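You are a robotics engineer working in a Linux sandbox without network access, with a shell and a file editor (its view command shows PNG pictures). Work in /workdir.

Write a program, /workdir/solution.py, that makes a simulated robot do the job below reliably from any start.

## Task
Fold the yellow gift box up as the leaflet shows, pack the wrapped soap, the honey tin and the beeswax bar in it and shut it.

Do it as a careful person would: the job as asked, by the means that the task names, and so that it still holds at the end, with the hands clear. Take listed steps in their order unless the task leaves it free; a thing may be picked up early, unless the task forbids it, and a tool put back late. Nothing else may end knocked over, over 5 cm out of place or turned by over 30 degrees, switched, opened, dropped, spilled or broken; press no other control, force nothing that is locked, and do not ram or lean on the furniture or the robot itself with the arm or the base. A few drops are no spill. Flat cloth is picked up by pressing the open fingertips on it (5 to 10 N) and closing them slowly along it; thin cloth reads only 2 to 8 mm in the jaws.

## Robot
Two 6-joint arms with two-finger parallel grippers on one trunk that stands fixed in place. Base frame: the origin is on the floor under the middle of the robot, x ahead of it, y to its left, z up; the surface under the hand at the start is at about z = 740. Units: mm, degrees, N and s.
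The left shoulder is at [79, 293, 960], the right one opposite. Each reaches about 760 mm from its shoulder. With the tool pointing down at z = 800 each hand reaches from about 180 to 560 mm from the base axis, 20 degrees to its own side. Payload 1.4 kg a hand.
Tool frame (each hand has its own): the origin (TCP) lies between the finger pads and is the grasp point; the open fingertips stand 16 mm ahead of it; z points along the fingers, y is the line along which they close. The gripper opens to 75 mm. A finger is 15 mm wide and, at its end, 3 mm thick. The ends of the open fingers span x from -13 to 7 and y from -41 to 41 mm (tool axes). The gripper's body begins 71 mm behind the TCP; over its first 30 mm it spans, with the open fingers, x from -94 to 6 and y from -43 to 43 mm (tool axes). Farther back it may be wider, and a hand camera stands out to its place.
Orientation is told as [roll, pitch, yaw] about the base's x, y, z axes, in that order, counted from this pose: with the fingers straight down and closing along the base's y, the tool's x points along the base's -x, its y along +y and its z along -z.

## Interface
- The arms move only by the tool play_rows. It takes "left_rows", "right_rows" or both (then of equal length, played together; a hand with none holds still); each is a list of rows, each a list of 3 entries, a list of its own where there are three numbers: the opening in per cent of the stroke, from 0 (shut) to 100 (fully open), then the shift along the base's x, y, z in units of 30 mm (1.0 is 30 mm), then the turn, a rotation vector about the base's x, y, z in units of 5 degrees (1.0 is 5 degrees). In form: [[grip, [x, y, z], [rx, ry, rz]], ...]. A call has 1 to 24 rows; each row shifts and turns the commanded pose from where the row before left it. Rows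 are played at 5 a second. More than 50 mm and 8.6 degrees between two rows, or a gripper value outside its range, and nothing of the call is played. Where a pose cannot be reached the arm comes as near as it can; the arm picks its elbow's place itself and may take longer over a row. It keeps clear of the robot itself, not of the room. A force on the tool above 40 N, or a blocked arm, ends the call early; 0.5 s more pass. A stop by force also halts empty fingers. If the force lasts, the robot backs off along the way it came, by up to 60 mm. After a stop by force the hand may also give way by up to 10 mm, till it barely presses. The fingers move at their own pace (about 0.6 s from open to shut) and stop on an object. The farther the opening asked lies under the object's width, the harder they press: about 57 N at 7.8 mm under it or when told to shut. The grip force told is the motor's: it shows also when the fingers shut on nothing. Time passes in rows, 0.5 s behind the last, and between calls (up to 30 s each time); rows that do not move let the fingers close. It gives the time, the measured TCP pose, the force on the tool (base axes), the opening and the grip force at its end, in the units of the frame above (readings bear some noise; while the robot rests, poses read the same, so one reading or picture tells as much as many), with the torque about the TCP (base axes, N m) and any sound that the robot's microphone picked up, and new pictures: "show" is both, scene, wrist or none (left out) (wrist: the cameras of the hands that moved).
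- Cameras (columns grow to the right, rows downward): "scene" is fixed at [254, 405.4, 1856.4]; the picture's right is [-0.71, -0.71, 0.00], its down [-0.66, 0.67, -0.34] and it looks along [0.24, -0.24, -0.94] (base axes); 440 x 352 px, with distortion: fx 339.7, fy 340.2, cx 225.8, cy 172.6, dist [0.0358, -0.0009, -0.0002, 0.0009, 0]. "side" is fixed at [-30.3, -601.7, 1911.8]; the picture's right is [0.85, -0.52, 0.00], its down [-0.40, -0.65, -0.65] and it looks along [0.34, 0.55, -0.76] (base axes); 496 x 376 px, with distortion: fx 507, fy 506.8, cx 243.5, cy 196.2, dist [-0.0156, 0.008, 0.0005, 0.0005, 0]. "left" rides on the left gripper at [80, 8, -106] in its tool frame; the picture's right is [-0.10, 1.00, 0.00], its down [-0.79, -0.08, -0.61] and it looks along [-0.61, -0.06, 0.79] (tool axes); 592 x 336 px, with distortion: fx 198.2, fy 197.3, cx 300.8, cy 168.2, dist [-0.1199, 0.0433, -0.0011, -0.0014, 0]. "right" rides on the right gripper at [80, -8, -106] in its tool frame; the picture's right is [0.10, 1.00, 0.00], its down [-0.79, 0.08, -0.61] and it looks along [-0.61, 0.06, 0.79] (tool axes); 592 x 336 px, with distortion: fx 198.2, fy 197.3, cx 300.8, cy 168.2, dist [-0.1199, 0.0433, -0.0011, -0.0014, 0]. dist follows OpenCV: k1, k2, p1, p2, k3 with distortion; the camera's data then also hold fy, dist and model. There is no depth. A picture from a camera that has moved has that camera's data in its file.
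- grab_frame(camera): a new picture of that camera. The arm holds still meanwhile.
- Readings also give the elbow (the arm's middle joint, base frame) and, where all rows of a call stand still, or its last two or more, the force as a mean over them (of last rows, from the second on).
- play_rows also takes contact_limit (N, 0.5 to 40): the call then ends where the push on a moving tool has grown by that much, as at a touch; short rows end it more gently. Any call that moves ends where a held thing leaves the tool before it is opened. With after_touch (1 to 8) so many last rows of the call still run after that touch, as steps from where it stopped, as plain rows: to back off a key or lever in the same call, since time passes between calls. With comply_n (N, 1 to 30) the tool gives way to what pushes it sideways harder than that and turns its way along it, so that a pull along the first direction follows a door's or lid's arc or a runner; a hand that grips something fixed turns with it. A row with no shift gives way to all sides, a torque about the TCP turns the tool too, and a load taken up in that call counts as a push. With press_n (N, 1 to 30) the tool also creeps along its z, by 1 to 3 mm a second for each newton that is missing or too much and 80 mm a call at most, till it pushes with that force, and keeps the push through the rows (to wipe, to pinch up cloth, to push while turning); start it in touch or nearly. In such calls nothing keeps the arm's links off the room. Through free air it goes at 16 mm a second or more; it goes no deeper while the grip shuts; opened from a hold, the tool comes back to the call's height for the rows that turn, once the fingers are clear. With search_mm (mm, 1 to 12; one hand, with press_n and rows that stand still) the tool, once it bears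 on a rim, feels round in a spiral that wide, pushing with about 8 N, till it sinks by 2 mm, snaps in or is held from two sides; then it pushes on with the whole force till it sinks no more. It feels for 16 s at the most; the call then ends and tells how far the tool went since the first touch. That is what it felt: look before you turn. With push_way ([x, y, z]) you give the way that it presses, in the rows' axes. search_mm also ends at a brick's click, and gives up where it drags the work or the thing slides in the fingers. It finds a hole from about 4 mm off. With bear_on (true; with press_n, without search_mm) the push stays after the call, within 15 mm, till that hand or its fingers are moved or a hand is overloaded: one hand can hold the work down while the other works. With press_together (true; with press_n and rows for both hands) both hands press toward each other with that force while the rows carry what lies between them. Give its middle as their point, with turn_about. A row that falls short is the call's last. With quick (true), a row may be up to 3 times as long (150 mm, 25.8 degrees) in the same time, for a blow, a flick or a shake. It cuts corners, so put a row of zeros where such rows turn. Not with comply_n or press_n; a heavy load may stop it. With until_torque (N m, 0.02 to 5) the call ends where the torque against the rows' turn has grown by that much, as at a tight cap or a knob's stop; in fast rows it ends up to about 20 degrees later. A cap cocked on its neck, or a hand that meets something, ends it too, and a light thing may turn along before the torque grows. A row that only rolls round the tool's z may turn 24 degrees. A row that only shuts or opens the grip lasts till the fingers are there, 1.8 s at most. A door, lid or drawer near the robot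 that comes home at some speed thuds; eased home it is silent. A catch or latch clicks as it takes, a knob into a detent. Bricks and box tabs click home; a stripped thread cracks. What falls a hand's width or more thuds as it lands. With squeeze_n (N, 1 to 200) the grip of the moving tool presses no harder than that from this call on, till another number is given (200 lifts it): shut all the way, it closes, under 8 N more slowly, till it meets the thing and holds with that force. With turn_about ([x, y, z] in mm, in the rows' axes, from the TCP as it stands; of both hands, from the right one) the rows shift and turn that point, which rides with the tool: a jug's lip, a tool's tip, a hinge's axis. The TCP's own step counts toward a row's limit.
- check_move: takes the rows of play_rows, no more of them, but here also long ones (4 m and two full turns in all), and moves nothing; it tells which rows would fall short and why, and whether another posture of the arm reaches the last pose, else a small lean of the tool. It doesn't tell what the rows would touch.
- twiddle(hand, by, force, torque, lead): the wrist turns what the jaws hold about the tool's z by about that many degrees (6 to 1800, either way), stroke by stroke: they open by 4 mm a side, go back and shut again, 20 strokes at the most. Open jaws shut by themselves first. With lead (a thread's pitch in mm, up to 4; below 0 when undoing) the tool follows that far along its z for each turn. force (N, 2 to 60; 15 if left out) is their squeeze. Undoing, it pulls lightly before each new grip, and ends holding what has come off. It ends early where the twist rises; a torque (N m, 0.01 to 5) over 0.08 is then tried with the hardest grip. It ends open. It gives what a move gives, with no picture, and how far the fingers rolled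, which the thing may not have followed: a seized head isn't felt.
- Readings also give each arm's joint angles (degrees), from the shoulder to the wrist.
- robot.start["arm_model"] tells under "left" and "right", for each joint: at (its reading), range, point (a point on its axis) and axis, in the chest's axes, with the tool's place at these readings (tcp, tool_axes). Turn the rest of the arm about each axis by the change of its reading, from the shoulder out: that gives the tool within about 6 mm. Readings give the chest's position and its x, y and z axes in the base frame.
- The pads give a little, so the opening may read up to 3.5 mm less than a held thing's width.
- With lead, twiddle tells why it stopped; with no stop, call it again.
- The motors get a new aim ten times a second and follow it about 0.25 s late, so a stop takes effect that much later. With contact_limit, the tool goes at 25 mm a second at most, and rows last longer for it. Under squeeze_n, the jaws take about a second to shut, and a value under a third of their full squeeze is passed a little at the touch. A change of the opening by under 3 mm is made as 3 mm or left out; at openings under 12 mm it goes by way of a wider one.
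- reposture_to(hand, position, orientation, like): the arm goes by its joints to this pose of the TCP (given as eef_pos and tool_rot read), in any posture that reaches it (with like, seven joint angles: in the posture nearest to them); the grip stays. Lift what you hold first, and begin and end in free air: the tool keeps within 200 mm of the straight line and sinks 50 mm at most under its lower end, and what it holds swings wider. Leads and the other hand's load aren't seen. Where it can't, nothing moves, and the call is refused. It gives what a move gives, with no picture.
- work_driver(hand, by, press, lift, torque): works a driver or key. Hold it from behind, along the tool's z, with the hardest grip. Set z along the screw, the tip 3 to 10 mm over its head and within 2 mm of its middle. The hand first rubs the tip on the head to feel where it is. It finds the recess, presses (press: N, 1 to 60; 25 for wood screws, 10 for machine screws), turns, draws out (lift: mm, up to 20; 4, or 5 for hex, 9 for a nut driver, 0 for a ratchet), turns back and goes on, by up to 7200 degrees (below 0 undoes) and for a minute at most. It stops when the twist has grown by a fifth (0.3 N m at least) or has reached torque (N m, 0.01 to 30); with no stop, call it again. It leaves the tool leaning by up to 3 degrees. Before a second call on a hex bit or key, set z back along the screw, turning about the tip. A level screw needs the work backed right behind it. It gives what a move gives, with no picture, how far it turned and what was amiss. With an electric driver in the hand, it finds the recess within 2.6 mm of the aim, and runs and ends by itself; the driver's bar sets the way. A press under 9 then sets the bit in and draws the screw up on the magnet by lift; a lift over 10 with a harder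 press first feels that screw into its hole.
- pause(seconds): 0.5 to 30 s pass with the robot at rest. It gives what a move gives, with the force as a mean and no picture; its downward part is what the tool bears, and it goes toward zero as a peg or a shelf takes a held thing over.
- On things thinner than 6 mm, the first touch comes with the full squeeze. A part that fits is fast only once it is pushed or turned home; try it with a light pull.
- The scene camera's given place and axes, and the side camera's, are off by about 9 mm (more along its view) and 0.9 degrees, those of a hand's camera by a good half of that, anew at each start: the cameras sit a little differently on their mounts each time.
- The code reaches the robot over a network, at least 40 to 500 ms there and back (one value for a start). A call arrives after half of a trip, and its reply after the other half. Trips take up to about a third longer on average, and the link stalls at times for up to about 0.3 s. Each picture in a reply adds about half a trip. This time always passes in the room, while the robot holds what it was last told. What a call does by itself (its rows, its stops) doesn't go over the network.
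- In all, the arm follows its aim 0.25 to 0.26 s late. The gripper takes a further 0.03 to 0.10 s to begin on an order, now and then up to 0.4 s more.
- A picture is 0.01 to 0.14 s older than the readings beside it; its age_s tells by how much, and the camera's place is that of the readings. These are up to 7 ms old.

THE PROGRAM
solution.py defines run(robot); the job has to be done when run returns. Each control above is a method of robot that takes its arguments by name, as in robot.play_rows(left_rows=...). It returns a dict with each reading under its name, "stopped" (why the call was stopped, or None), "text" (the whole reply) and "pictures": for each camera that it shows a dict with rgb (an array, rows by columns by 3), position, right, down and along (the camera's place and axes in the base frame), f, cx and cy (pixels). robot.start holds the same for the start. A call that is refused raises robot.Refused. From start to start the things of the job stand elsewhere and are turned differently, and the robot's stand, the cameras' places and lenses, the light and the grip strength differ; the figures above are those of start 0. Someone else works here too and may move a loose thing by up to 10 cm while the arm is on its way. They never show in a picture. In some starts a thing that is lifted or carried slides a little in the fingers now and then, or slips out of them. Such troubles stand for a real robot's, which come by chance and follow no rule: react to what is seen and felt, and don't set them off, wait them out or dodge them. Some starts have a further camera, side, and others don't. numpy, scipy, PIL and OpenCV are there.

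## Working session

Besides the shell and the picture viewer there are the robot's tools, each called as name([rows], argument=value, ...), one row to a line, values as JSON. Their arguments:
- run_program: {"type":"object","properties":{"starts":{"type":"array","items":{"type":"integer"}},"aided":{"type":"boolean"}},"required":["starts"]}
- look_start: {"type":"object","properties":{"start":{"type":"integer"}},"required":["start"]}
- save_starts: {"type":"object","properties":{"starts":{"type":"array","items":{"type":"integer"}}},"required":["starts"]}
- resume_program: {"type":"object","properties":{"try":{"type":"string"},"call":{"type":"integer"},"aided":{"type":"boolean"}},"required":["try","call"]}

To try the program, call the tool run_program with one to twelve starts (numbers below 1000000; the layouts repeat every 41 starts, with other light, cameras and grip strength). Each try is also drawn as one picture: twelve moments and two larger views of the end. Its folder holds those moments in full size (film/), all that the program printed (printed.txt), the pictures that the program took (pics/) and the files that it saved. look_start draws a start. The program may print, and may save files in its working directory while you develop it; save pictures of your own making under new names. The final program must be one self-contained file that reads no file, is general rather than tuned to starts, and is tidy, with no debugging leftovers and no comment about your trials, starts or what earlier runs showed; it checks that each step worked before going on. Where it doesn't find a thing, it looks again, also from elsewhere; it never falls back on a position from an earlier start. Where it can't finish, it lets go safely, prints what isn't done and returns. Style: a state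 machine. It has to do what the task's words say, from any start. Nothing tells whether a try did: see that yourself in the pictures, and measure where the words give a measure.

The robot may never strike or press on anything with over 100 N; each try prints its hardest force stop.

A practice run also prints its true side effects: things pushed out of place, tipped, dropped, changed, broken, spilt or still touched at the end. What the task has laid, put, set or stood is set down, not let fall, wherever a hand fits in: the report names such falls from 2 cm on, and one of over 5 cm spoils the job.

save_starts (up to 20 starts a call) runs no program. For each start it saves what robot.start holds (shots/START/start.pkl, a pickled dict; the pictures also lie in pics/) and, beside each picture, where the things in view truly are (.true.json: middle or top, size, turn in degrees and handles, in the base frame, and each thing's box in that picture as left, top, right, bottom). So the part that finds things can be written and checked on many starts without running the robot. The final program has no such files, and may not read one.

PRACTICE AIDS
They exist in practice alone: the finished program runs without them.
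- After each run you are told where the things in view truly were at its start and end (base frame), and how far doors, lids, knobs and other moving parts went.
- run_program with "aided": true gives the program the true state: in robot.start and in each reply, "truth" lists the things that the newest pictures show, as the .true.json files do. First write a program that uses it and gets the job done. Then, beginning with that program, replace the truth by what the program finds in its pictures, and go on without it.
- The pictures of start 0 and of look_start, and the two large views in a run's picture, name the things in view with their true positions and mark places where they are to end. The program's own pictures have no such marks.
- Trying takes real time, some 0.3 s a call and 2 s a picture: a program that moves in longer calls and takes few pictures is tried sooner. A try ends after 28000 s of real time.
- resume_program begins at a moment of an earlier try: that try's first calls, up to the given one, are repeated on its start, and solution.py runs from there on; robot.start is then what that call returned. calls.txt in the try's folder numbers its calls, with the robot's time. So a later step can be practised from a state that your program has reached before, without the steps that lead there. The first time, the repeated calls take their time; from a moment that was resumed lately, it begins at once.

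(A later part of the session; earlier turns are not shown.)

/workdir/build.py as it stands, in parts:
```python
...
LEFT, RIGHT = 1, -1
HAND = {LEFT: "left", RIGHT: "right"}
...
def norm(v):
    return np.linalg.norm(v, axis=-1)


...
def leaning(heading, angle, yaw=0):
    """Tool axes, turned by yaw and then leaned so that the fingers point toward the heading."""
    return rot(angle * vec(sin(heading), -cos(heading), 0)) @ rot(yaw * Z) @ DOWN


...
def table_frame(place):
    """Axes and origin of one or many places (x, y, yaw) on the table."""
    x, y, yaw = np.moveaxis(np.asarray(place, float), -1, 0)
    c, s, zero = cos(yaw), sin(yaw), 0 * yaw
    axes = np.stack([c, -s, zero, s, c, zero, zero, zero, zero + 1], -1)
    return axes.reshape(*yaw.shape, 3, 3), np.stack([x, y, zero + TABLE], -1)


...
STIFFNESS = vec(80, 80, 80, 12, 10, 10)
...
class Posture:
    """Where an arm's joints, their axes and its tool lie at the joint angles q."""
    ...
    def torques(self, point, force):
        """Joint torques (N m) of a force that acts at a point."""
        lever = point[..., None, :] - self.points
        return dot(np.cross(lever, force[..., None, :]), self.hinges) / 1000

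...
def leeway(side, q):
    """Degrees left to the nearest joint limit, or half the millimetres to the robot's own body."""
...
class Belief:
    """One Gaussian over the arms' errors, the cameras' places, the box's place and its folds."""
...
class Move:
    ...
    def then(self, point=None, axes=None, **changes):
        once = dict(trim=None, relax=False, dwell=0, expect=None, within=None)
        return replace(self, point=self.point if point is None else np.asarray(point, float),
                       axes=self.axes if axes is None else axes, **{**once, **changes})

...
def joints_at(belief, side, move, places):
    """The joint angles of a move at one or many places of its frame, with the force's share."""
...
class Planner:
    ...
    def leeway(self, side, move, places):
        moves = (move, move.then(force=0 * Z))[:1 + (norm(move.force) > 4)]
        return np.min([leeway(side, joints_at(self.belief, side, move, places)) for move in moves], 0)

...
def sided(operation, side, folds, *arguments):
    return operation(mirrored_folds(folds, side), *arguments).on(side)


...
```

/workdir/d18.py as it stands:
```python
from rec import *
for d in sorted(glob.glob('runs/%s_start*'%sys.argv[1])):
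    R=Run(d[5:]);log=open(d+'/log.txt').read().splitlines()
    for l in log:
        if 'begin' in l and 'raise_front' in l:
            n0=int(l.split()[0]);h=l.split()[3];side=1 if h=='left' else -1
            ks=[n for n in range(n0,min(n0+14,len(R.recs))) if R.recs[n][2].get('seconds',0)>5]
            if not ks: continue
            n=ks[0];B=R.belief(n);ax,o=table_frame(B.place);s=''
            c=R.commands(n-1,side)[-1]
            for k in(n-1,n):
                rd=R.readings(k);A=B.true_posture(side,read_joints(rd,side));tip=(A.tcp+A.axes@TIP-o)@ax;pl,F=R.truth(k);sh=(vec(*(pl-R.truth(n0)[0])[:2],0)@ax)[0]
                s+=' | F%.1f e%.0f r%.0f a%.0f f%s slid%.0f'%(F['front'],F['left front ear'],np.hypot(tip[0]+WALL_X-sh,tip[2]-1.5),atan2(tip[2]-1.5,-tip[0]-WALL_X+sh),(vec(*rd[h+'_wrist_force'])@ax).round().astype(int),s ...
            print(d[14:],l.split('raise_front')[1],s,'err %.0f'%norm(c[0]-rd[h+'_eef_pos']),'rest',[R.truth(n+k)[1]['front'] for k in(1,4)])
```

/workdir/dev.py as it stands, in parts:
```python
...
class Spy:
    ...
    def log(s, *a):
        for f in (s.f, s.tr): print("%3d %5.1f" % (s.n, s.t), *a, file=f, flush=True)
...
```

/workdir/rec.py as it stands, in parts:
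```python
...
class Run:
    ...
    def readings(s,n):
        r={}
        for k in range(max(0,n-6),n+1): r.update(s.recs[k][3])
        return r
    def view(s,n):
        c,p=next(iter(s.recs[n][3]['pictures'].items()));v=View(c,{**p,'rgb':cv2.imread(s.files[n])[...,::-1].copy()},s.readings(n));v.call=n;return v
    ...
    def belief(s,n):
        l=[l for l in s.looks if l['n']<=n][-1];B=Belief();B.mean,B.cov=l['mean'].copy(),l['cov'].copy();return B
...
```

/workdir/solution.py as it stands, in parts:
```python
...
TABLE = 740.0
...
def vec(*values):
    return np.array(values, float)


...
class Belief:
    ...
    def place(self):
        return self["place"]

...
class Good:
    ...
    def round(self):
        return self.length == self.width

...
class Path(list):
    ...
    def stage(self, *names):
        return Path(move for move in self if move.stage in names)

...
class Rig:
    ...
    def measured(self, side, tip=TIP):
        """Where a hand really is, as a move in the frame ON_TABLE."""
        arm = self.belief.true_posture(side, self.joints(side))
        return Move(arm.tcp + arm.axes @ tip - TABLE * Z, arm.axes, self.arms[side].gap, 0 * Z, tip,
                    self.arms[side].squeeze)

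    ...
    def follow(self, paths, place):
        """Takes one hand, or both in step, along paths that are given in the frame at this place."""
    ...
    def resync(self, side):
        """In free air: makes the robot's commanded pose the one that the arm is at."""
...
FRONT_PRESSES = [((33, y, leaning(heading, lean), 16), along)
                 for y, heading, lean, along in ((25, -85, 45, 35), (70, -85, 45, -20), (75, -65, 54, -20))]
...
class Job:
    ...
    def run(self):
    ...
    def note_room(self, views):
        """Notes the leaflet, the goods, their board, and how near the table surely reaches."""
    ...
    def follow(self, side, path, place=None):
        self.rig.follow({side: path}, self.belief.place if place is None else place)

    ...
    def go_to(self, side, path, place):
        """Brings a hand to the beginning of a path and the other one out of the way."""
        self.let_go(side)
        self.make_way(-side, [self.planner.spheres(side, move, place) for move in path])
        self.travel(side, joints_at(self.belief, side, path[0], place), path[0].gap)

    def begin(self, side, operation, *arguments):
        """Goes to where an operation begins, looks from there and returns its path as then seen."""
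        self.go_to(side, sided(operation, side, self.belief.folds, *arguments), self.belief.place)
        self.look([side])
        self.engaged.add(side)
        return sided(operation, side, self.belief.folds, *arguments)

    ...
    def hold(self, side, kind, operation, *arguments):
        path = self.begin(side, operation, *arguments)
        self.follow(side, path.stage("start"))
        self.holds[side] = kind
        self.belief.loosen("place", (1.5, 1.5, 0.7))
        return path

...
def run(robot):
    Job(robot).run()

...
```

```bash
cd /workdir; cat dev.py; cat rec.py; cat mk.sh
```

```text
# ================================================================ development harness
import pickle, time, traceback, sys
np.set_printoptions(precision=1, suppress=True, linewidth=220)
TN = {"front wall": "front", "back wall": "back", "lid": "lid", "tuck flap": "tuck"}
for _s in ("left ", "right "):
    TN.update({_s + a: _s + b for a, b in (("outer wall", "outer"), ("wall top", "top"), ("inner wall", "inner"),
              ("front ear", "front ear"), ("back ear", "back ear"), ("lid wing", "wing"))})
SH = lambda n: {"front": "F", "back": "B", "lid": "Lid", "tuck": "Tk"}.get(n) or n[0].upper() + "".join(w[0] for w in n.split()[1:])
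class Cap(BaseException): pass
class Spy:
    def __init__(s, robot):
        s.r, s.start, s.Refused, s.n, s.t = robot, robot.start, robot.Refused, 0, 0.0
        s.f, s.tr, s.recs, s.looks, s.T, s.TF, s.place, s.tilt, s.troubles = open("log.txt", "w"), open("trace.txt", "w"), [], [], {}, {}, None, 0, 0
        s.note("start", robot.start, {})
    def log(s, *a):
        for f in (s.f, s.tr): print("%3d %5.1f" % (s.n, s.t), *a, file=f, flush=True)
    def note(s, name, reply, k):
        s.t = reply.get("t", s.t); old = dict(s.TF); op = s.place
        for t in reply.get("truth") or []:
            s.T[t["name"]] = t; n = t["name"].replace("yellow gift box", "").strip()
            if n in TN: s.TF[TN[n]] = t["now"]
            if t["name"] == "yellow gift box": s.place, s.tilt = vec(*t["centre"][:2], (t["yaw"] + 180) % 180 - 90), t.get("tilt", 0)
        s.recs.append((s.n, name, k, {a: ({c: {x: y for x, y in p.items() if x != "rgb"} for c, p in b.items()} if a == "pictures" else b) for a, b in reply.items()}))
        what = name[:5] + "".join(" %s%d" % (h[0].upper(), len(k[h + "_rows"])) for h in ("left", "right") if h + "_rows" in k) + " " + str(k.get("camera", k.get("squeeze_n", k.get("seconds", ""))))
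        ch = " ".join("%s%.0f" % (SH(n), a) for n, a in s.TF.items() if abs(a - old.get(n, 0)) > 0.5)
        mv = " box%s t%s" % (s.place, s.tilt) if s.place is not None and (op is None or norm(s.place - op) > 0.5 or s.tilt) else ""
        extra = [l for l in reply["text"].splitlines() if "heard" in l or "reach" in l] if name != "start" else []
        if name != "grab_frame" or ch or mv:
            print("%3d %5.1f  %-14s g%.1f/%.1f %s%s %s" % (s.n, s.t, what, reply.get("left_finger_gap", -1), reply.get("right_finger_gap", -1), ch, mv, (reply["stopped"] or "") + " ".join(extra)), file=s.tr, flush=True)
    def __getattr__(s, name):
        def f(**k):
            if s.t > CAP: raise Cap("time cap")
            s.n += 1; reply = getattr(s.r, name)(**k); s.note(name, reply, k); return reply
        return f
    def versus(s, B, names=()):
        if s.place is None: return "place %s %s" % (B.place, " ".join("%s%.0f" % (SH(n), B.folds[n]) for n in names))
        F = B.folds
        return "dplace %s " % (B.place - s.place) + " ".join("%s %.0f/%.0f" % (SH(n), F[n], s.TF[n]) for n in s.TF if n in names or abs(F[n] - s.TF[n]) > 5)
def wrap(cls, name, before=None, after=None):
    inner = getattr(cls, name)
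    def f(self, *a, **k):
        if before: before(self, *a, **k)
        r = inner(self, *a, **k)
        if after: after(self, r, *a, **k)
        return r
    setattr(cls, name, f)
def _view(self, r, name): r.call = SPY.n
wrap(Rig, "view", after=_view)
def _prelook(self, sides=(), check=()):
    SPY.looks.append(dict(n=SPY.n, mean=self.belief.mean.copy(), cov=self.belief.cov.copy(), sides=list(sides), check=list(check)))
wrap(Job, "look", before=_prelook, after=lambda self, r, sides=(), check=(): SPY.log("  look", list(sides), SPY.versus(self.belief, check)))
_convincing = convincing
def convincing(*a):
    SPY.lastfit = a; return _convincing(*a)
def _fit(self, r, views):
    m = SPY.lastfit
    if not r or m[0] < 0.7 * m[1] or m[2] > 25: SPY.log("  fit", "ok" if r else "FAILED", [v.name for v in views], "%d/%d chi %.0f" % m)
wrap(Belief, "fit", after=_fit)
def _state(self, r):
    SPY.state = "%s %s" % (r[0].name, getattr(r[1], "name", r[1]) or "")
    SPY.log(SPY.state, "at", self.belief.place.round(), {HAND[k][0]: v for k, v in self.holds.items() if v} or "", "| true " + " ".join("%s%.0f" % (SH(n), a) for n, a in SPY.TF.items() if abs(a) > 2.5))
    SPY.looks.append(dict(n=SPY.n, mean=self.belief.mean.copy(), cov=self.belief.cov.copy(), state=SPY.state))
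    if r[0].name in STOP_AT: raise Cap("reached " + r[0].name)
wrap(Job, "next_state", after=_state)
def _recover(self):
    e = sys.exc_info()[1]
    if e is None: return
    SPY.troubles += 1; SPY.log("TROUBLE", e, [f.name for f in traceback.extract_tb(e.__traceback__)][1:])
    if SPY.troubles > TROUBLES: raise Cap("too many troubles")
wrap(Job, "recover", before=_recover)
wrap(Job, "begin", before=lambda self, side, op, *a: SPY.log("  begin", HAND[side], op.__name__, [x for x in a if np.isscalar(x)]))
wrap(Job, "carry", before=lambda self, side, legs: SPY.log("  carry", HAND[side], self.holds[side], np.array(legs).round().tolist()))
wrap(Job, "pick", before=lambda self, good, side, frame, *a: SPY.log("  pick", good.name, HAND[side], frame, a, "true", [SPY.T.get(good.name, {}).get(k) for k in ("centre", "yaw")]))
def _goods(self, r, views, goods=GOODS):
    tr = lambda n: vec(*SPY.T[n]["centre"][:2], SPY.T[n]["yaw"]) if n in SPY.T else 0
    if len(self.calibrated) == 2: SPY.log("  goods", [v.name for v in views], [(g.name[-4:], p.round(), (p - tr(g.name) + 90) % 180 - 90) for g, p in r.items()])
wrap(Job, "note_goods", after=_goods)
def _room(self, r, views):
    tr = lambda n: vec(*SPY.T[n]["centre"][:2], SPY.T[n]["yaw"]) if n in SPY.T else None
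    SPY.log("  room", SPY.versus(self.belief), "leaflet" in self.planner.solids, "edge %.0f" % self.planner.table_edge, "board", self.board, tr("goods board"), [(g.name[-4:], p - tr(g.name) if g.name in SPY.T else p) for g, p in self.spots.items()])
wrap(Job, "note_room", after=_room)
def run(robot):
    global SPY
    SPY = Spy(robot)
    try:
        job = SPY.job = Job(SPY)
        (EXPERIMENT or Job.run)(job)
    except Cap as cap: print("stopped:", cap)
    except Exception:
        traceback.print_exc(file=SPY.f); print(traceback.format_exc()[-600:])
    finally:
        print("t %.0f in %s" % (SPY.t, getattr(SPY, "state", ""))); SPY.f.flush()
        pickle.dump((SPY.recs, SPY.looks), open("record.pkl", "wb"))
import os
os.environ.setdefault('OMP_NUM_THREADS','1');os.environ.setdefault('OPENBLAS_NUM_THREADS','1')
import pickle,json,glob,time,sys
for f in('a_geom','b_vision','c_motion','d_ops','e_job'): exec(compile(open('src/%s.py'%f).read(),'src/%s.py'%f,'exec'))
np.set_printoptions(precision=1,suppress=True,linewidth=200)
_d=open('dev.py').read();exec(_d[_d.index('TN = '):_d.index('class Cap')])
class Run:
    def __init__(s,name):
        s.dir='runs/'+name;recs,s.looks=pickle.load(open(s.dir+'/record.pkl','rb'))
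        s.recs=[]
        for r in recs:
            while len(s.recs)<r[0]: s.recs.append((len(s.recs),'refused',{},{'stopped':None,'text':''}))
            s.recs.append(r)
        fs=sorted(f for f in glob.glob(s.dir+'/pics/*.png') if '/000_' not in f)
        s.files=dict(zip([r[0] for r in s.recs if r[1]=='grab_frame'],sorted(fs,key=lambda f:int(os.path.basename(f).split('_')[0]))))
    def readings(s,n):
        r={}
        for k in range(max(0,n-6),n+1): r.update(s.recs[k][3])
        return r
    def view(s,n):
        c,p=next(iter(s.recs[n][3]['pictures'].items()));v=View(c,{**p,'rgb':cv2.imread(s.files[n])[...,::-1].copy()},s.readings(n));v.call=n;return v
    def views_after(s,n):
        o=[]
        while n+1<len(s.recs) and s.recs[n+1][1]=='grab_frame' and s.recs[n+1][2]['camera'] not in [v.name for v in o]: n+=1;o.append(s.view(n))
        return o
    def belief(s,n):
        l=[l for l in s.looks if l['n']<=n][-1];B=Belief();B.mean,B.cov=l['mean'].copy(),l['cov'].copy();return B
    def truth(s,n):
        F={k:0. for k in FOLDS};pl=None
        for k in range(n+1):
            for t in s.recs[k][3].get('truth') or []:
                m=t['name'].replace('yellow gift box','').strip()
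                if m in TN: F[TN[m]]=t['now']
                if t['name']=='yellow gift box': pl=vec(*t['centre'][:2],(t['yaw']+180)%180-90)
        return pl,F
    def commands(s,n,side):
        """commanded tool poses of the rows of call n"""
        h=HAND[side];p,R=None,None
        for k in range(n+1):
            _,name,a,r=s.recs[k];out=[]
            for g,d,w in a.get(h+'_rows',[]) if name=='play_rows' else []:
                p=p+30*vec(*d);R=rot(5*vec(*w))@R;out.append((p,R,g*.75))
            if k==0 or r['stopped'] or 'out of reach' in r['text'] or a.get('hand')==h: p,R=vec(*r[h+'_eef_pos']),from_rpy(r[h+'_tool_rot'])
        return out
def draw(B,v,scale=1,feat=False,dots=True):
    im=v.rgb[...,::-1].copy() if not feat else cv2.applyColorMap(np.uint8(np.clip((v.gold+.2)/.7,0,1)*255),cv2.COLORMAP_TURBO)
    im=cv2.resize(im,None,fx=scale,fy=scale,interpolation=cv2.INTER_CUBIC);cam=B.camera(v)
    for r in B.rims(): cv2.polylines(im,[np.int32(((v.project(cam,r)+.5)*scale-.5)*8)],True,(255,120,0),1,cv2.LINE_AA,3)
    return im
def crop(B,v,size=420,rad=300,**k):
    if v.side: return draw(B,v,1,**k)
    cam=B.camera(v);c=placed(B.place,vec(40,0,30)[None])[0];u=v.project(cam,c);r=rad/norm(c-cam[1])*v.focal[0];sc=size/2/r
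    im=cv2.copyMakeBorder(draw(B,v,sc,**k),size,size,size,size,0);x,y=np.int32(u*sc+size/2);return im[y:y+size,x:x+size]
def sheet(ims,cols,out='v/m.png'):
    rows=[ims[k:k+cols] for k in range(0,len(ims),cols)];W=max(sum(i.shape[1] for i in r) for r in rows);o=[]
    for r in rows:
        a=np.zeros((max(i.shape[0] for i in r),W,3),np.uint8);x=0
        for i in r: a[:i.shape[0],x:x+i.shape[1]]=i;x+=i.shape[1]
        o.append(a)
    cv2.imwrite(out,np.vstack(o))
#!/bin/bash
# ./mk.sh            final build;  ./mk.sh dev "CAP=200"   adds the logging harness
cat src/a_geom.py src/b_vision.py src/c_motion.py src/d_ops.py src/e_job.py > build.py
if [ "$1" = dev ]; then { cat build.py; echo; echo "CAP=1e9;TROUBLES=99;STOP_AT=();EXPERIMENT=None"; echo "$2"; cat dev.py; } > solution.py; else cp build.py solution.py; fi
python3 -m py_compile solution.py && wc -l solution.py
```

```bash
cd /workdir; python3 d18.py 061; python3 d18.py 062; grep -n "raise_front\|RAISE_FRONT" -A0 runs/062_start63/log.txt | head
```

```text
1  [25, 70, -20]  | F143.9 e-19 r52 a139 f[-6 -1 11] slid18 | F146.0 e-26 r52 a141 f[-4  0 10] slid18 err 43 rest [86.4, 86.4]
12  [25, 70, -20]  | F145.0 e-22 r53 a144 f[-7 -1 12] slid7 | F146.0 e-26 r53 a144 f[-5 -1 10] slid7 err 36 rest [86.5, 86.5]
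13  [25, 70, -20]  | F146.6 e-26 r60 a144 f[-4  0 12] slid9 | F147.8 e-30 r60 a145 f[-3  2 10] slid9 err 41 rest [87.6, 87.6]
16  [16, 70, 35]  | F19.8 e0 r65 a169 f[2 0 0] slid11 | F19.8 e0 r65 a169 f[-1  0  1] slid11 err 3 rest [19.8, 19.8]
16  [25, 70, 35]  | F147.7 e-28 r60 a146 f[-2  1 11] slid1 | F148.2 e-32 r60 a147 f[-7 -1 11] slid1 err 39 rest [87.9, 87.9]
26  [25, 70, 35]  | F143.2 e-17 r53 a145 f[-11  -4  10] slid11 | F144.2 e-21 r53 a146 f[-6 -2 11] slid11 err 45 rest [85.3, 85.3]
28  [25, 70, 35]  | F13.5 e0 r63 a176 f[ 2 -1  0] slid3 | F13.5 e0 r63 a177 f[-1  0  1] slid3 err 3 rest [13.5, 13.5]
28  [25, -100, 35]  | F143.3 e-17 r54 a145 f[-6 -1 11] slid8 | F144.6 e-22 r54 a146 f[-6 -1 10] slid8 err 41 rest [85.5, 85.5]
29  [16, 70, 35]  | F145.8 e-24 r59 a145 f[-3  2 10] slid8 | F147.0 e-28 r58 a146 f[-4  0 10] slid8 err 39 rest [87.1, 87.1]
30  [25, 70, 35]  | F139.6 e-9 r44 a143 f[-8  0 10] slid19 | F139.9 e-10 r44 a143 f[-7 -1 10] slid19 err 35 rest [82.6, 82.6]
37  [25, 70, 35]  | F1.0 e0 r51 a-2 f[-14   2   6] slid58 | F1.0 e0 r51 a-1 f[-11   2   5] slid58 err 64 rest [16.1, 16.0]
37  [25, -100, 35]  | F145.9 e-24 r57 a145 f[-6 -1 11] slid2 | F147.5 e-29 r57 a147 f[-5  1 11] slid2 err 34 rest [87.4, 87.4]
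38  [25, 70, 35]  | F143.6 e-18 r52 a144 f[-2  3 11] slid13 | F145.0 e-23 r51 a145 f[-5 -1 10] slid13 err 36 rest [85.8, 85.7]
5  [25, 70, 35]  | F143.0 e-16 r52 a143 f[-5 -1 11] slid12 | F144.0 e-20 r52 a144 f[-4  0 10] slid12 err 37 rest [85.2, 85.2]
45  [16, 70, 35]  | F142.6 e-15 r52 a143 f[-3  1 10] slid15 | F143.1 e-18 r52 a144 f[-4  0  9] slid15 err 33 rest [84.6, 84.6]
47  [16, 70, 35]  | F139.1 e-8 r45 a140 f[-6 -2 10] slid25 | F139.4 e-9 r45 a140 f[-5 -1  9] slid25 err 29 rest [82.2, 82.2]
50  [25, 70, 35]  | F143.1 e-17 r53 a143 f[-7 -3 10] slid14 | F143.6 e-19 r53 a144 f[-6 -1 11] slid14 err 37 rest [84.9, 84.9]
51  [7, -120, -20]  | F141.4 e-13 r44 a136 f[-6 -1  9] slid21 | F141.9 e-14 r44 a137 f[-5 -1  9] slid21 err 22 rest [84.0, 83.9]
51  [25, 70, -20]  | F148.4 e-31 r62 a147 f[-8  1 12] slid0 | F151.5 e-45 r62 a150 f[-4 -1 10] slid0 err 35 rest [89.9, 89.8]
55  [25, 70, 35]  | F140.4 e-11 r47 a141 f[-7 -2 10] slid20 | F140.8 e-12 r47 a142 f[-5 -2 10] slid20 err 36 rest [83.3, 83.2]
56  [7, 70, -20]  | F146.0 e-24 r56 a143 f[-3  1 10] slid5 | F147.1 e-28 r56 a144 f[-5  0 10] slid5 err 39 rest [87.2, 87.2]
58  [25, 90, 35]  | F146.5 e-26 r60 a147 f[-7  0 11] slid0 | F148.1 e-31 r60 a149 f[-6  1 12] slid0 err 49 rest [87.7, 87.7]
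59  [25, 70, 35]  | F134.6 e-0 r31 a142 f[-9 -2  8] slid28 | F134.9 e-1 r31 a142 f[-6 -1  7] slid28 err 26 rest [79.0, 78.9]
59  [25, 90, 35]  | F145.9 e-24 r60 a146 f[-9 -2 11] slid0 | F147.4 e-28 r60 a148 f[-7 -1 11] slid0 err 41 rest [87.5, 87.5]
60  [25, 70, 35]  | F139.5 e-8 r44 a144 f[-1  2  9] slid18 | F139.9 e-10 r44 a144 f[-5 -1 10] slid18 err 36 rest [82.7, 82.7]
60  [25, 90, 35]  | F151.4 e-43 r69 a156 f[-12 -10  10] slid12 | F156.3 e-62 r71 a161 f[-6 -4  8] slid13 err 35 rest [92.9, 92.9]
61  [25, 70, 35]  | F138.2 e-6 r42 a139 f[-9 -1  9] slid23 | F138.5 e-7 r42 a139 f[-4  0  8] slid23 err 31 rest [81.7, 81.7]
61  [25, -100, 35]  | F146.7 e-26 r61 a145 f[-7  0 10] slid0 | F147.8 e-30 r61 a146 f[-5  1 11] slid0 err 27 rest [87.9, 87.9]
63  [25, 70, 35]  | F0.8 e0 r50 a-1 f[-9  3  7] slid59 | F0.8 e0 r50 a-0 f[-9  3  4] slid59 err 57 rest [12.3, 12.3]
63  [25, -100, 35]  | F5.9 e0 r61 a2 f[-19   3   4] slid53 | F5.8 e0 r61 a2 f[-10   4   4] slid53 err 73 rest [22.2, 22.1]
64  [25, 90, 35]  | F142.7 e-15 r51 a142 f[-9 -4 12] slid13 | F143.1 e-18 r51 a142 f[-5 -2 10] slid13 err 34 rest [84.8, 84.7]
10: 56  90.0 RAISE_FRONT  at [436.  96.  -2.]  | true F19
--
13: 61  99.1   begin left raise_front [25, 70, 35]
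--
18: 75 126.2 RAISE_FRONT  at [484.  96. -28.]  | true F12
--
21: 81 140.0   begin left raise_front [25, -100, 35]
--
26: 96 168.1 RAISE_FRONT  at [527.  72. -45.]  | true F22
27: 96 168.1 TROUBLE there is no place with room for the front wall ['raise_front', 'drag_blank']
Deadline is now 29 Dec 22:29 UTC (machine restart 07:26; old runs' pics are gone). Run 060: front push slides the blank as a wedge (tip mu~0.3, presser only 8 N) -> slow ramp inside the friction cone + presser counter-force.
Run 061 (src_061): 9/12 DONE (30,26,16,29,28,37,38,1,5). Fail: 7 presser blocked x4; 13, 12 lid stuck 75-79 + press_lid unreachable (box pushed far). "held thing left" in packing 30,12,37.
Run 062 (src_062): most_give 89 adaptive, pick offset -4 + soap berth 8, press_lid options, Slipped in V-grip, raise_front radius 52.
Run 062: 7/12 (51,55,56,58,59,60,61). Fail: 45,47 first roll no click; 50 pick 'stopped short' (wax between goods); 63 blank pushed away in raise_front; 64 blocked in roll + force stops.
```

```bash
cd /workdir; cat > d24.py <<'E'
from rec import *
places=[]
for d in sorted(glob.glob('runs/06[12]_start*')):
    for l in open(d+'/log.txt'):
        if 'RAISE_FRONT' in l and ' at ' in l:
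            places.append(eval('['+','.join(l.split('[')[1].split(']')[0].split())+']'));break
places=np.array(places);print(places.T)
B=Belief()
def comp(side,move,place):
    q=joints_at(B,side,move.then(force=0*Z),place);A=Posture(side,q);ax,o=table_frame(place);pt=ax@move.point+o
    give=np.degrees(A.torques(pt,-10*Z)/STIFFNESS)
    gx=np.degrees(A.torques(pt,ax@X)/STIFFNESS)
    return norm(Posture(side,q+give).tcp-A.tcp)/10,(Posture(side,q+gx).tcp-A.tcp)@ax[:,0],leeway(side,q)
for heading,lean,yaw in[(-85,45,0),(-65,54,0),(-85,30,0),(-85,15,0),(0,0,0),(-110,30,0),(-135,30,0),(-135,45,0),(180,20,0),(-110,45,0),(-85,45,45),(-85,45,-45),(-85,45,90),(-85,45,-90),(-85,30,90),(-85,30,-90)]:
    s=''
    for side in(LEFT,RIGHT):
        m=sided(press,side,{},33,25,leaning(heading,lean,yaw),16)[-1]
        r=np.array([comp(side,m,p) for p in places]);ok=r[:,2]>2
        s+=' | %s ok %2d'%(HAND[side],ok.sum())+(' cz %s cx %s'%(np.percentile(r[ok,0],[0,50,100]),np.percentile(r[ok,1],[0,50,100])) if ok.any() else '')
    print(heading,lean,yaw,s)
E
python3 d24.py; grep -h "begin.*press\b\|begin.*raise_front" runs/062_start*/log.txt | awk '{print $4,$5}' | sort | uniq -c
```

```text
[[481. 430. 468. 412. 487. 447. 384. 453. 444. 422. 407. 466. 374. 391. 418. 387. 455. 377. 379. 466. 489. 442. 436. 386.]
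 [360. 193. 256. 195. 259.  64. 301.  84.  91. 280. 235. 349. 260. 290. 285. 226. 283. 352. 103. 236. 275. 158.  96. 218.]
 [-40.  12. -51.  -4. -30.   4. -17.  -2.   1. -15. -24. -10. -15. -11.  -8.  34. -18. -17.  33. -18. -27. -16.  -2. -27.]]
-85 45 0  | left ok 17 cz [3.5 3.9 5.1] cx [4.9 5.2 6.7] | right ok 18 cz [ 6.3  9.9 11.3] cx [6.4 8.3 9.2]
-65 54 0  | left ok 19 cz [3.7 4.2 5.8] cx [4.3 4.5 6.8] | right ok 21 cz [ 6.3 11.  12.6] cx [5.4 8.  9.3]
-85 30 0  | left ok 20 cz [2.7 3.5 4.7] cx [5.6 6.2 7.3] | right ok 10 cz [5.9 7.5 9.7] cx [6.9 7.6 8.5]
-85 15 0  | left ok 23 cz [2.1 3.1 4. ] cx [6.1 7.  7.5] | right ok  1 cz [6.7 6.7 6.7] cx [7.7 7.7 7.7]
0 0 0  | left ok 24 cz [2.  2.8 3.5] cx [6.  7.2 7.7] | right ok  0
-110 30 0  | left ok 16 cz [3.1 3.4 4.4] cx [5.4 5.8 6.6] | right ok  4 cz [6.9 7.8 9.6] cx [7.2 7.5 8. ]
-135 30 0  | left ok  8 cz [3.1 3.6 3.7] cx [4.9 5.2 5.8] | right ok  0
-135 45 0  | left ok  2 cz [3.8 3.9 4. ] cx [4.6 4.6 4.6] | right ok  2 cz [7.5 8.6 9.7] cx [6.3 6.6 6.9]
180 20 0  | left ok 12 cz [2.7 3.  3.3] cx [5.3 5.7 6. ] | right ok  0
-110 45 0  | left ok  8 cz [3.6 4.2 5. ] cx [4.5 4.8 5.7] | right ok  5 cz [ 7.4  8.5 10.9] cx [6.8 7.5 7.7]
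-85 45 45  | left ok 17 cz [3.9 4.3 5.4] cx [4.3 4.5 6.2] | right ok 13 cz [ 6.2  8.7 11.5] cx [4.1 7.3 8.9]
-85 45 -45  | left ok 19 cz [3.  3.7 5. ] cx [5.6 6.1 7.4] | right ok 16 cz [ 5.6  9.2 10.6] cx [6.  8.  9.1]
-85 45 90  | left ok 18 cz [3.9 4.4 5.8] cx [3.9 4.3 5.9] | right ok  1 cz [6.5 6.5 6.5] cx [4.2 4.2 4.2]
-85 45 -90  | left ok  9 cz [3.8 4.9 5.6] cx [6.4 7.3 7.6] | right ok 18 cz [ 5.9  9.3 10.5] cx [6.7 8.  9.1]
-85 30 90  | left ok 19 cz [3.3 4.2 5.6] cx [4.9 5.4 6.9] | right ok  1 cz [6.1 6.1 6.1] cx [5.5 5.5 5.5]
-85 30 -90  | left ok 15 cz [2.6 3.8 5. ] cx [6.2 7.6 8. ] | right ok  9 cz [5.5 6.4 7.8] cx [7.3 7.6 8.1]
     12 left press
     16 left raise_front
     16 right press
      1 right raise_front
```

```bash
cd /workdir; sed -n 40,100p runs/062_start63/trace.txt | cut -c1-200; grep -n "class Belief" -A60 src/b_vision.py | head -120
```

```text
 58  95.9  play_ R15      g0.0/0.0  
 60  95.9   look [-1] dplace [2.2 0.1 0. ] 
 61  99.1  play_ R10      g0.0/0.0  box[434.  96.  -2.] t0 
 61  99.1   begin left raise_front [25, 70, 35]
 62 100.2  play_ L2       g0.0/0.0  
 64 100.2   look [1] dplace [ 1.4 -0.1 -0.1] 
 65 102.4  play_ L5       g0.0/0.0  
 66 103.2  play_ L1       g0.0/0.0  
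 67 107.7  play_ L19      g0.0/0.0 F38 box[468.  94. -16.] t0 
 68 108.5  play_ R1       g0.0/0.0  box[469.  94. -17.] t0 
 69 114.0  play_ L24      g0.0/0.0 F1 box[493.  88. -28.] t0 
 70 120.6  pause 6        g0.0/0.0  
 71 123.7  play_ L12      g0.0/0.0 F12 box[492.  88. -28.] t0 
 72 126.2  play_ R9       g0.0/0.0  box[483.  96. -29.] t0 
 75 126.2   fit FAILED ['scene', 'side', 'left'] 112/546 chi 15
 75 126.2   fit FAILED ['scene', 'side', 'left'] 541/595 chi 91
 75 126.2   look [1] dplace [ 1.2 -0.4  0.6] Rfe -7/0 F 9/12 Lfe -6/0
 75 126.2 RAISE_FRONT  at [484.  96. -28.]  | true F12
 76 133.7  play_ L24      g0.0/0.0  
 77 135.1  play_ L4       g0.0/0.0  
 77 135.1   begin right press [33, 25, 16]
 78 136.8  play_ R5       g0.0/0.0  
 80 136.8   look [-1] dplace [ 1.6 -0.1  0.6] Rfe -6/0 Lfe -5/0
 81 140.0  play_ R10      g0.0/0.0  
 81 140.0   begin left raise_front [25, -100, 35]
 82 141.1  play_ L2       g0.0/0.0  
 84 141.1   look [1] dplace [2.  0.3 0.4] Lfe -5/0
 85 143.3  play_ L5       g0.0/0.0  
 86 144.2  play_ L1       g0.0/0.0  
 87 145.0  play_ L1       g0.0/0.0  
 88 149.6  play_ L20      g0.0/0.0 F60 box[513.  85. -41.] t0 
 89 150.5  play_ R1       g0.0/0.0  
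 90 155.9  play_ L24      g0.0/0.0 F6 box[528.  68. -45.] t0 
 91 162.6  pause 6        g0.0/0.0  
 92 165.6  play_ L12      g0.0/0.0 F22 
 93 168.1  play_ R9       g0.0/0.0  box[526.  72. -45.] t0 
 96 168.1   fit FAILED ['scene', 'side', 'left'] 97/614 chi 5
 96 168.1   fit FAILED ['scene', 'side', 'left'] 548/571 chi 114
 96 168.1   look [1] dplace [1.1 0.2 0.3] F 21/22 Lfe -7/0
 96 168.1 RAISE_FRONT  at [527.  72. -45.]  | true F22
 96 168.1 TROUBLE there is no place with room for the front wall ['raise_front', 'drag_blank']
 97 199.5  repos          g0.0/0.0  
 98 200.4  repos          g0.0/0.0  
 99 205.9  play_ L24      g0.0/0.0  
100 206.7  play_ L1       g0.0/0.0  
101 210.3  play_ R15      g0.0/0.0  
105 210.3   look [1, -1] dplace [1.1 0.2 0.2] F 19/22 Ro -0/0 Ri -0/-0 Lo -1/0 B -1/-0 Li 3/-0 Lw -1/0 Lid 3/-0 Rw -3/0
105 210.3 RAISE_FRONT  at [527.  72. -45.]  | true F22
105 210.3 TROUBLE there is no place with room for the front wall ['raise_front', 'drag_blank']
106 242.0  repos          g0.0/0.0  
107 242.9  repos          g0.0/0.0  
108 243.9  play_ L2       g0.0/0.0  
109 245.0  play_ R2       g0.0/0.0  
113 245.0   look [1, -1] dplace [0.7 0.4 0.3] F 19/22 Ro 0/0 Ri -0/-0 Lo -1/0 B -1/-0 Li 2/-0 Lw -1/0 Lid 4/-0 Rw -3/0
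113 245.0 RAISE_FRONT  at [527.  72. -45.]  | true F22
113 245.0 TROUBLE there is no place with room for the front wall ['raise_front', 'drag_blank']
114 276.4  repos          g0.0/0.0  
115 277.2  repos          g0.0/0.0  
116 278.3  play_ L2       g0.0/0.0  
117 279.4  play_ R2       g0.0/0.0  
121 279.4   look [1, -1] dplace [0.6 0.3 0.2] F 18/22 Ro 0/0 Ri -0/-0 Lo -1/0 B -1/-0 Li 1/-0 Lw -1/0 Lid 3/-0 Rw -3/0
141:class Belief:
142-    """One Gaussian over the arms' errors, the cameras' places, the box's place and its folds."""
143-
144-    def __init__(self):
145-        blocks = {"place": ((400, 200, 0), (300, 300, 90))}
146-        blocks.update({name: ((0,), (0.4,)) for name in FOLDS})
147-        blocks.update({name: ((0,) * 6, (0.7,) * 3 + (7, 7, 10)) for name in ("scene", "side")})
148-        for side in HAND:
149-            blocks[side, "offset"] = ((0, -0.5, 0.7, 1.6, 0, 0), (1.5, 1.5, 1.5, 3, 3, 4))
150-            blocks[side, "sag"] = ((0, 0.09, 0.04, 0.6, 1.5, 0), (0.01, 0.04, 0.1, 0.5, 0.7, 0.01))
151-            blocks[side, "base"] = ((0, -1.4, 0, 7, 0, -5), (0.6, 0.6, 0.01, 5, 4, 4))
152-            blocks[side, "mount"] = ((0, 0, 0, -2, 0, 2.7), (0.4, 0.4, 0.4, 4, 3, 4))
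153-        ends = np.cumsum([len(mean) for mean, _ in blocks.values()])
154-        self.slots = {key: np.arange(end - len(blocks[key][0]), end) for key, end in zip(blocks, ends)}
155-        self.mean = np.concatenate([mean for mean, _ in blocks.values()]).astype(float)
156-        self.cov = np.diag(np.concatenate([sigma for _, sigma in blocks.values()]) ** 2.0)
157-        self.most_give = 89     # an arm that is aimed much farther beyond a contact counts as blocked
158-
159-    def __getitem__(self, key):
160-        return self.mean[self.slots[key]]
161-
162-    @property
163-    def place(self):
164-        return self["place"]
165-
166-    @property
167-    def folds(self):
168-        return {name: self[name][0] for name in FOLDS}
169-
170-    def reset(self, key, mean, sigma):
171-        slot = self.slots[key]
172-        self.cov[slot], self.cov[:, slot] = 0, 0
173-        self.mean[slot], self.cov[slot, slot] = mean, np.square(sigma)
174-
175-    def loosen(self, key, sigma):
176-        self.cov[self.slots[key], self.slots[key]] += np.square(sigma)
177-
178-    def true_posture(self, side, q):
179-        """Where the arm really is when its joints read q."""
180-        arm = Posture(side, q + self[side, "offset"] + self[side, "sag"] * Posture(side, q).weight_torques())
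181-        turn, origin = rot(self[side, "base"][:3]), shoulder_of(side)
182-        shift = origin + self[side, "base"][3:] - turn @ origin
183-        arm.points, arm.tcp = arm.points @ turn.T + shift, arm.tcp @ turn.T + shift
184-        arm.hinges, arm.axes = arm.hinges @ turn.T, turn @ arm.axes
185-        return arm
186-
187-    def joints_for(self, side, tcp, axes):
188-        """What the joints read when the tool really is at this pose."""
189-        turn, origin = rot(self[side, "base"][:3]), shoulder_of(side)
190-        q = inverse(side, (tcp - origin - self[side, "base"][3:]) @ turn + origin, turn.T @ axes)
191-        return q - self[side, "offset"] - self[side, "sag"] * Posture(side, q).weight_torques()
192-
193-    def camera(self, view):
194-        """Axes and position of a view's camera."""
195-        if not view.side:
196-            return rot(self[view.name][:3]) @ view.axes, view.position + self[view.name][3:]
197-        arm, mount = self.true_posture(view.side, view.q), self[view.side, "mount"]
198-        return arm.axes @ rot(mount[:3]) @ view.axes, arm.tcp + arm.axes @ (view.position + mount[3:])
199-
200-    def camera_twists(self, view, position):
201-        moves = np.zeros((6, len(self.mean)))
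```

```bash
cd /workdir; cat > mkres.py <<'E'
"""python3 mkres.py RUN_startX CALL expfile.py : dev build that rebuilds the Job at that moment and calls experiment(job)."""
from rec import *
import subprocess,base64,zlib
name,n,exp=sys.argv[1],int(sys.argv[2]),sys.argv[3]
R=Run(name);l=[l for l in R.looks if l['n']<=n][-1]
cams=list(R.recs[0][3]['pictures'])
blob=base64.b64encode(zlib.compress(pickle.dumps((l['mean'].tolist(),np.float32(l['cov']).tolist(),[c for c in('scene','side') if c in cams])))).decode()
subprocess.run(['./mk.sh','dev','CAP=2000;TROUBLES=3'],stdout=subprocess.DEVNULL)
s=open('solution.py').read()
s+='''
import base64,zlib
MEAN,COV,CAMS=pickle.loads(zlib.decompress(base64.b64decode(%r)))
_init=Job.__init__
def _reinit(self,robot):
    robot.start={**robot.start,"pictures":{}}
    _init(self,robot);self.rig.fixed_cameras=CAMS
    self.belief.mean,self.belief.cov=np.array(MEAN),np.array(COV)+1e-7*np.eye(len(MEAN))
    self.surveyed=self.creased=True;self.calibrated=set(HAND)
    for side in HAND: self.rig.resync(side)
    self.note_room([self.rig.view(c) for c in CAMS])
Job.__init__=_reinit
def tipat(job,side,place):
    m=job.rig.measured(side);ax,o=table_frame(place);return (m.point+TABLE*Z-o)@ax
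'''%blob+open(exp).read()+'\nEXPERIMENT=experiment\n'
open('solution.py','w').write(s);print(len(s))
E
cat > x1.py <<'E'
def stepped(job,side,path,p0):
    for m in path:
        job.follow(side,[m]);t=tipat(job,side,p0);ax,o=table_frame(p0)
        print("goal %s tip %s presser %s | F%.0f B%.0f tilt %s slid %s f %s"%(m.point,t,tipat(job,-side,p0),SPY.TF["front"],SPY.TF["back"],SPY.tilt,np.r_[(vec(*(SPY.place-P0)[:2],0)@ax)[:2],(SPY.place-P0)[2]],(vec(*job.rig.readings[HAND[side]+"_wrist_force"])@ax).round()))
def experiment(job):
    global P0
    side,way,spot=LEFT,(25,70,35),FRONT_PRESSES[0][0]
    job.go_to(side,sided(raise_front,side,job.belief.folds,*way),job.belief.place)
    job.hold(-side,"press",press,*spot)
    path=job.begin(side,raise_front,*way);P0=SPY.place.copy()
    stepped(job,side,path.stage("start"),job.belief.place.copy())
E
python3 mkres.py 062_start63 56 x1.py
```

```text
164620
```

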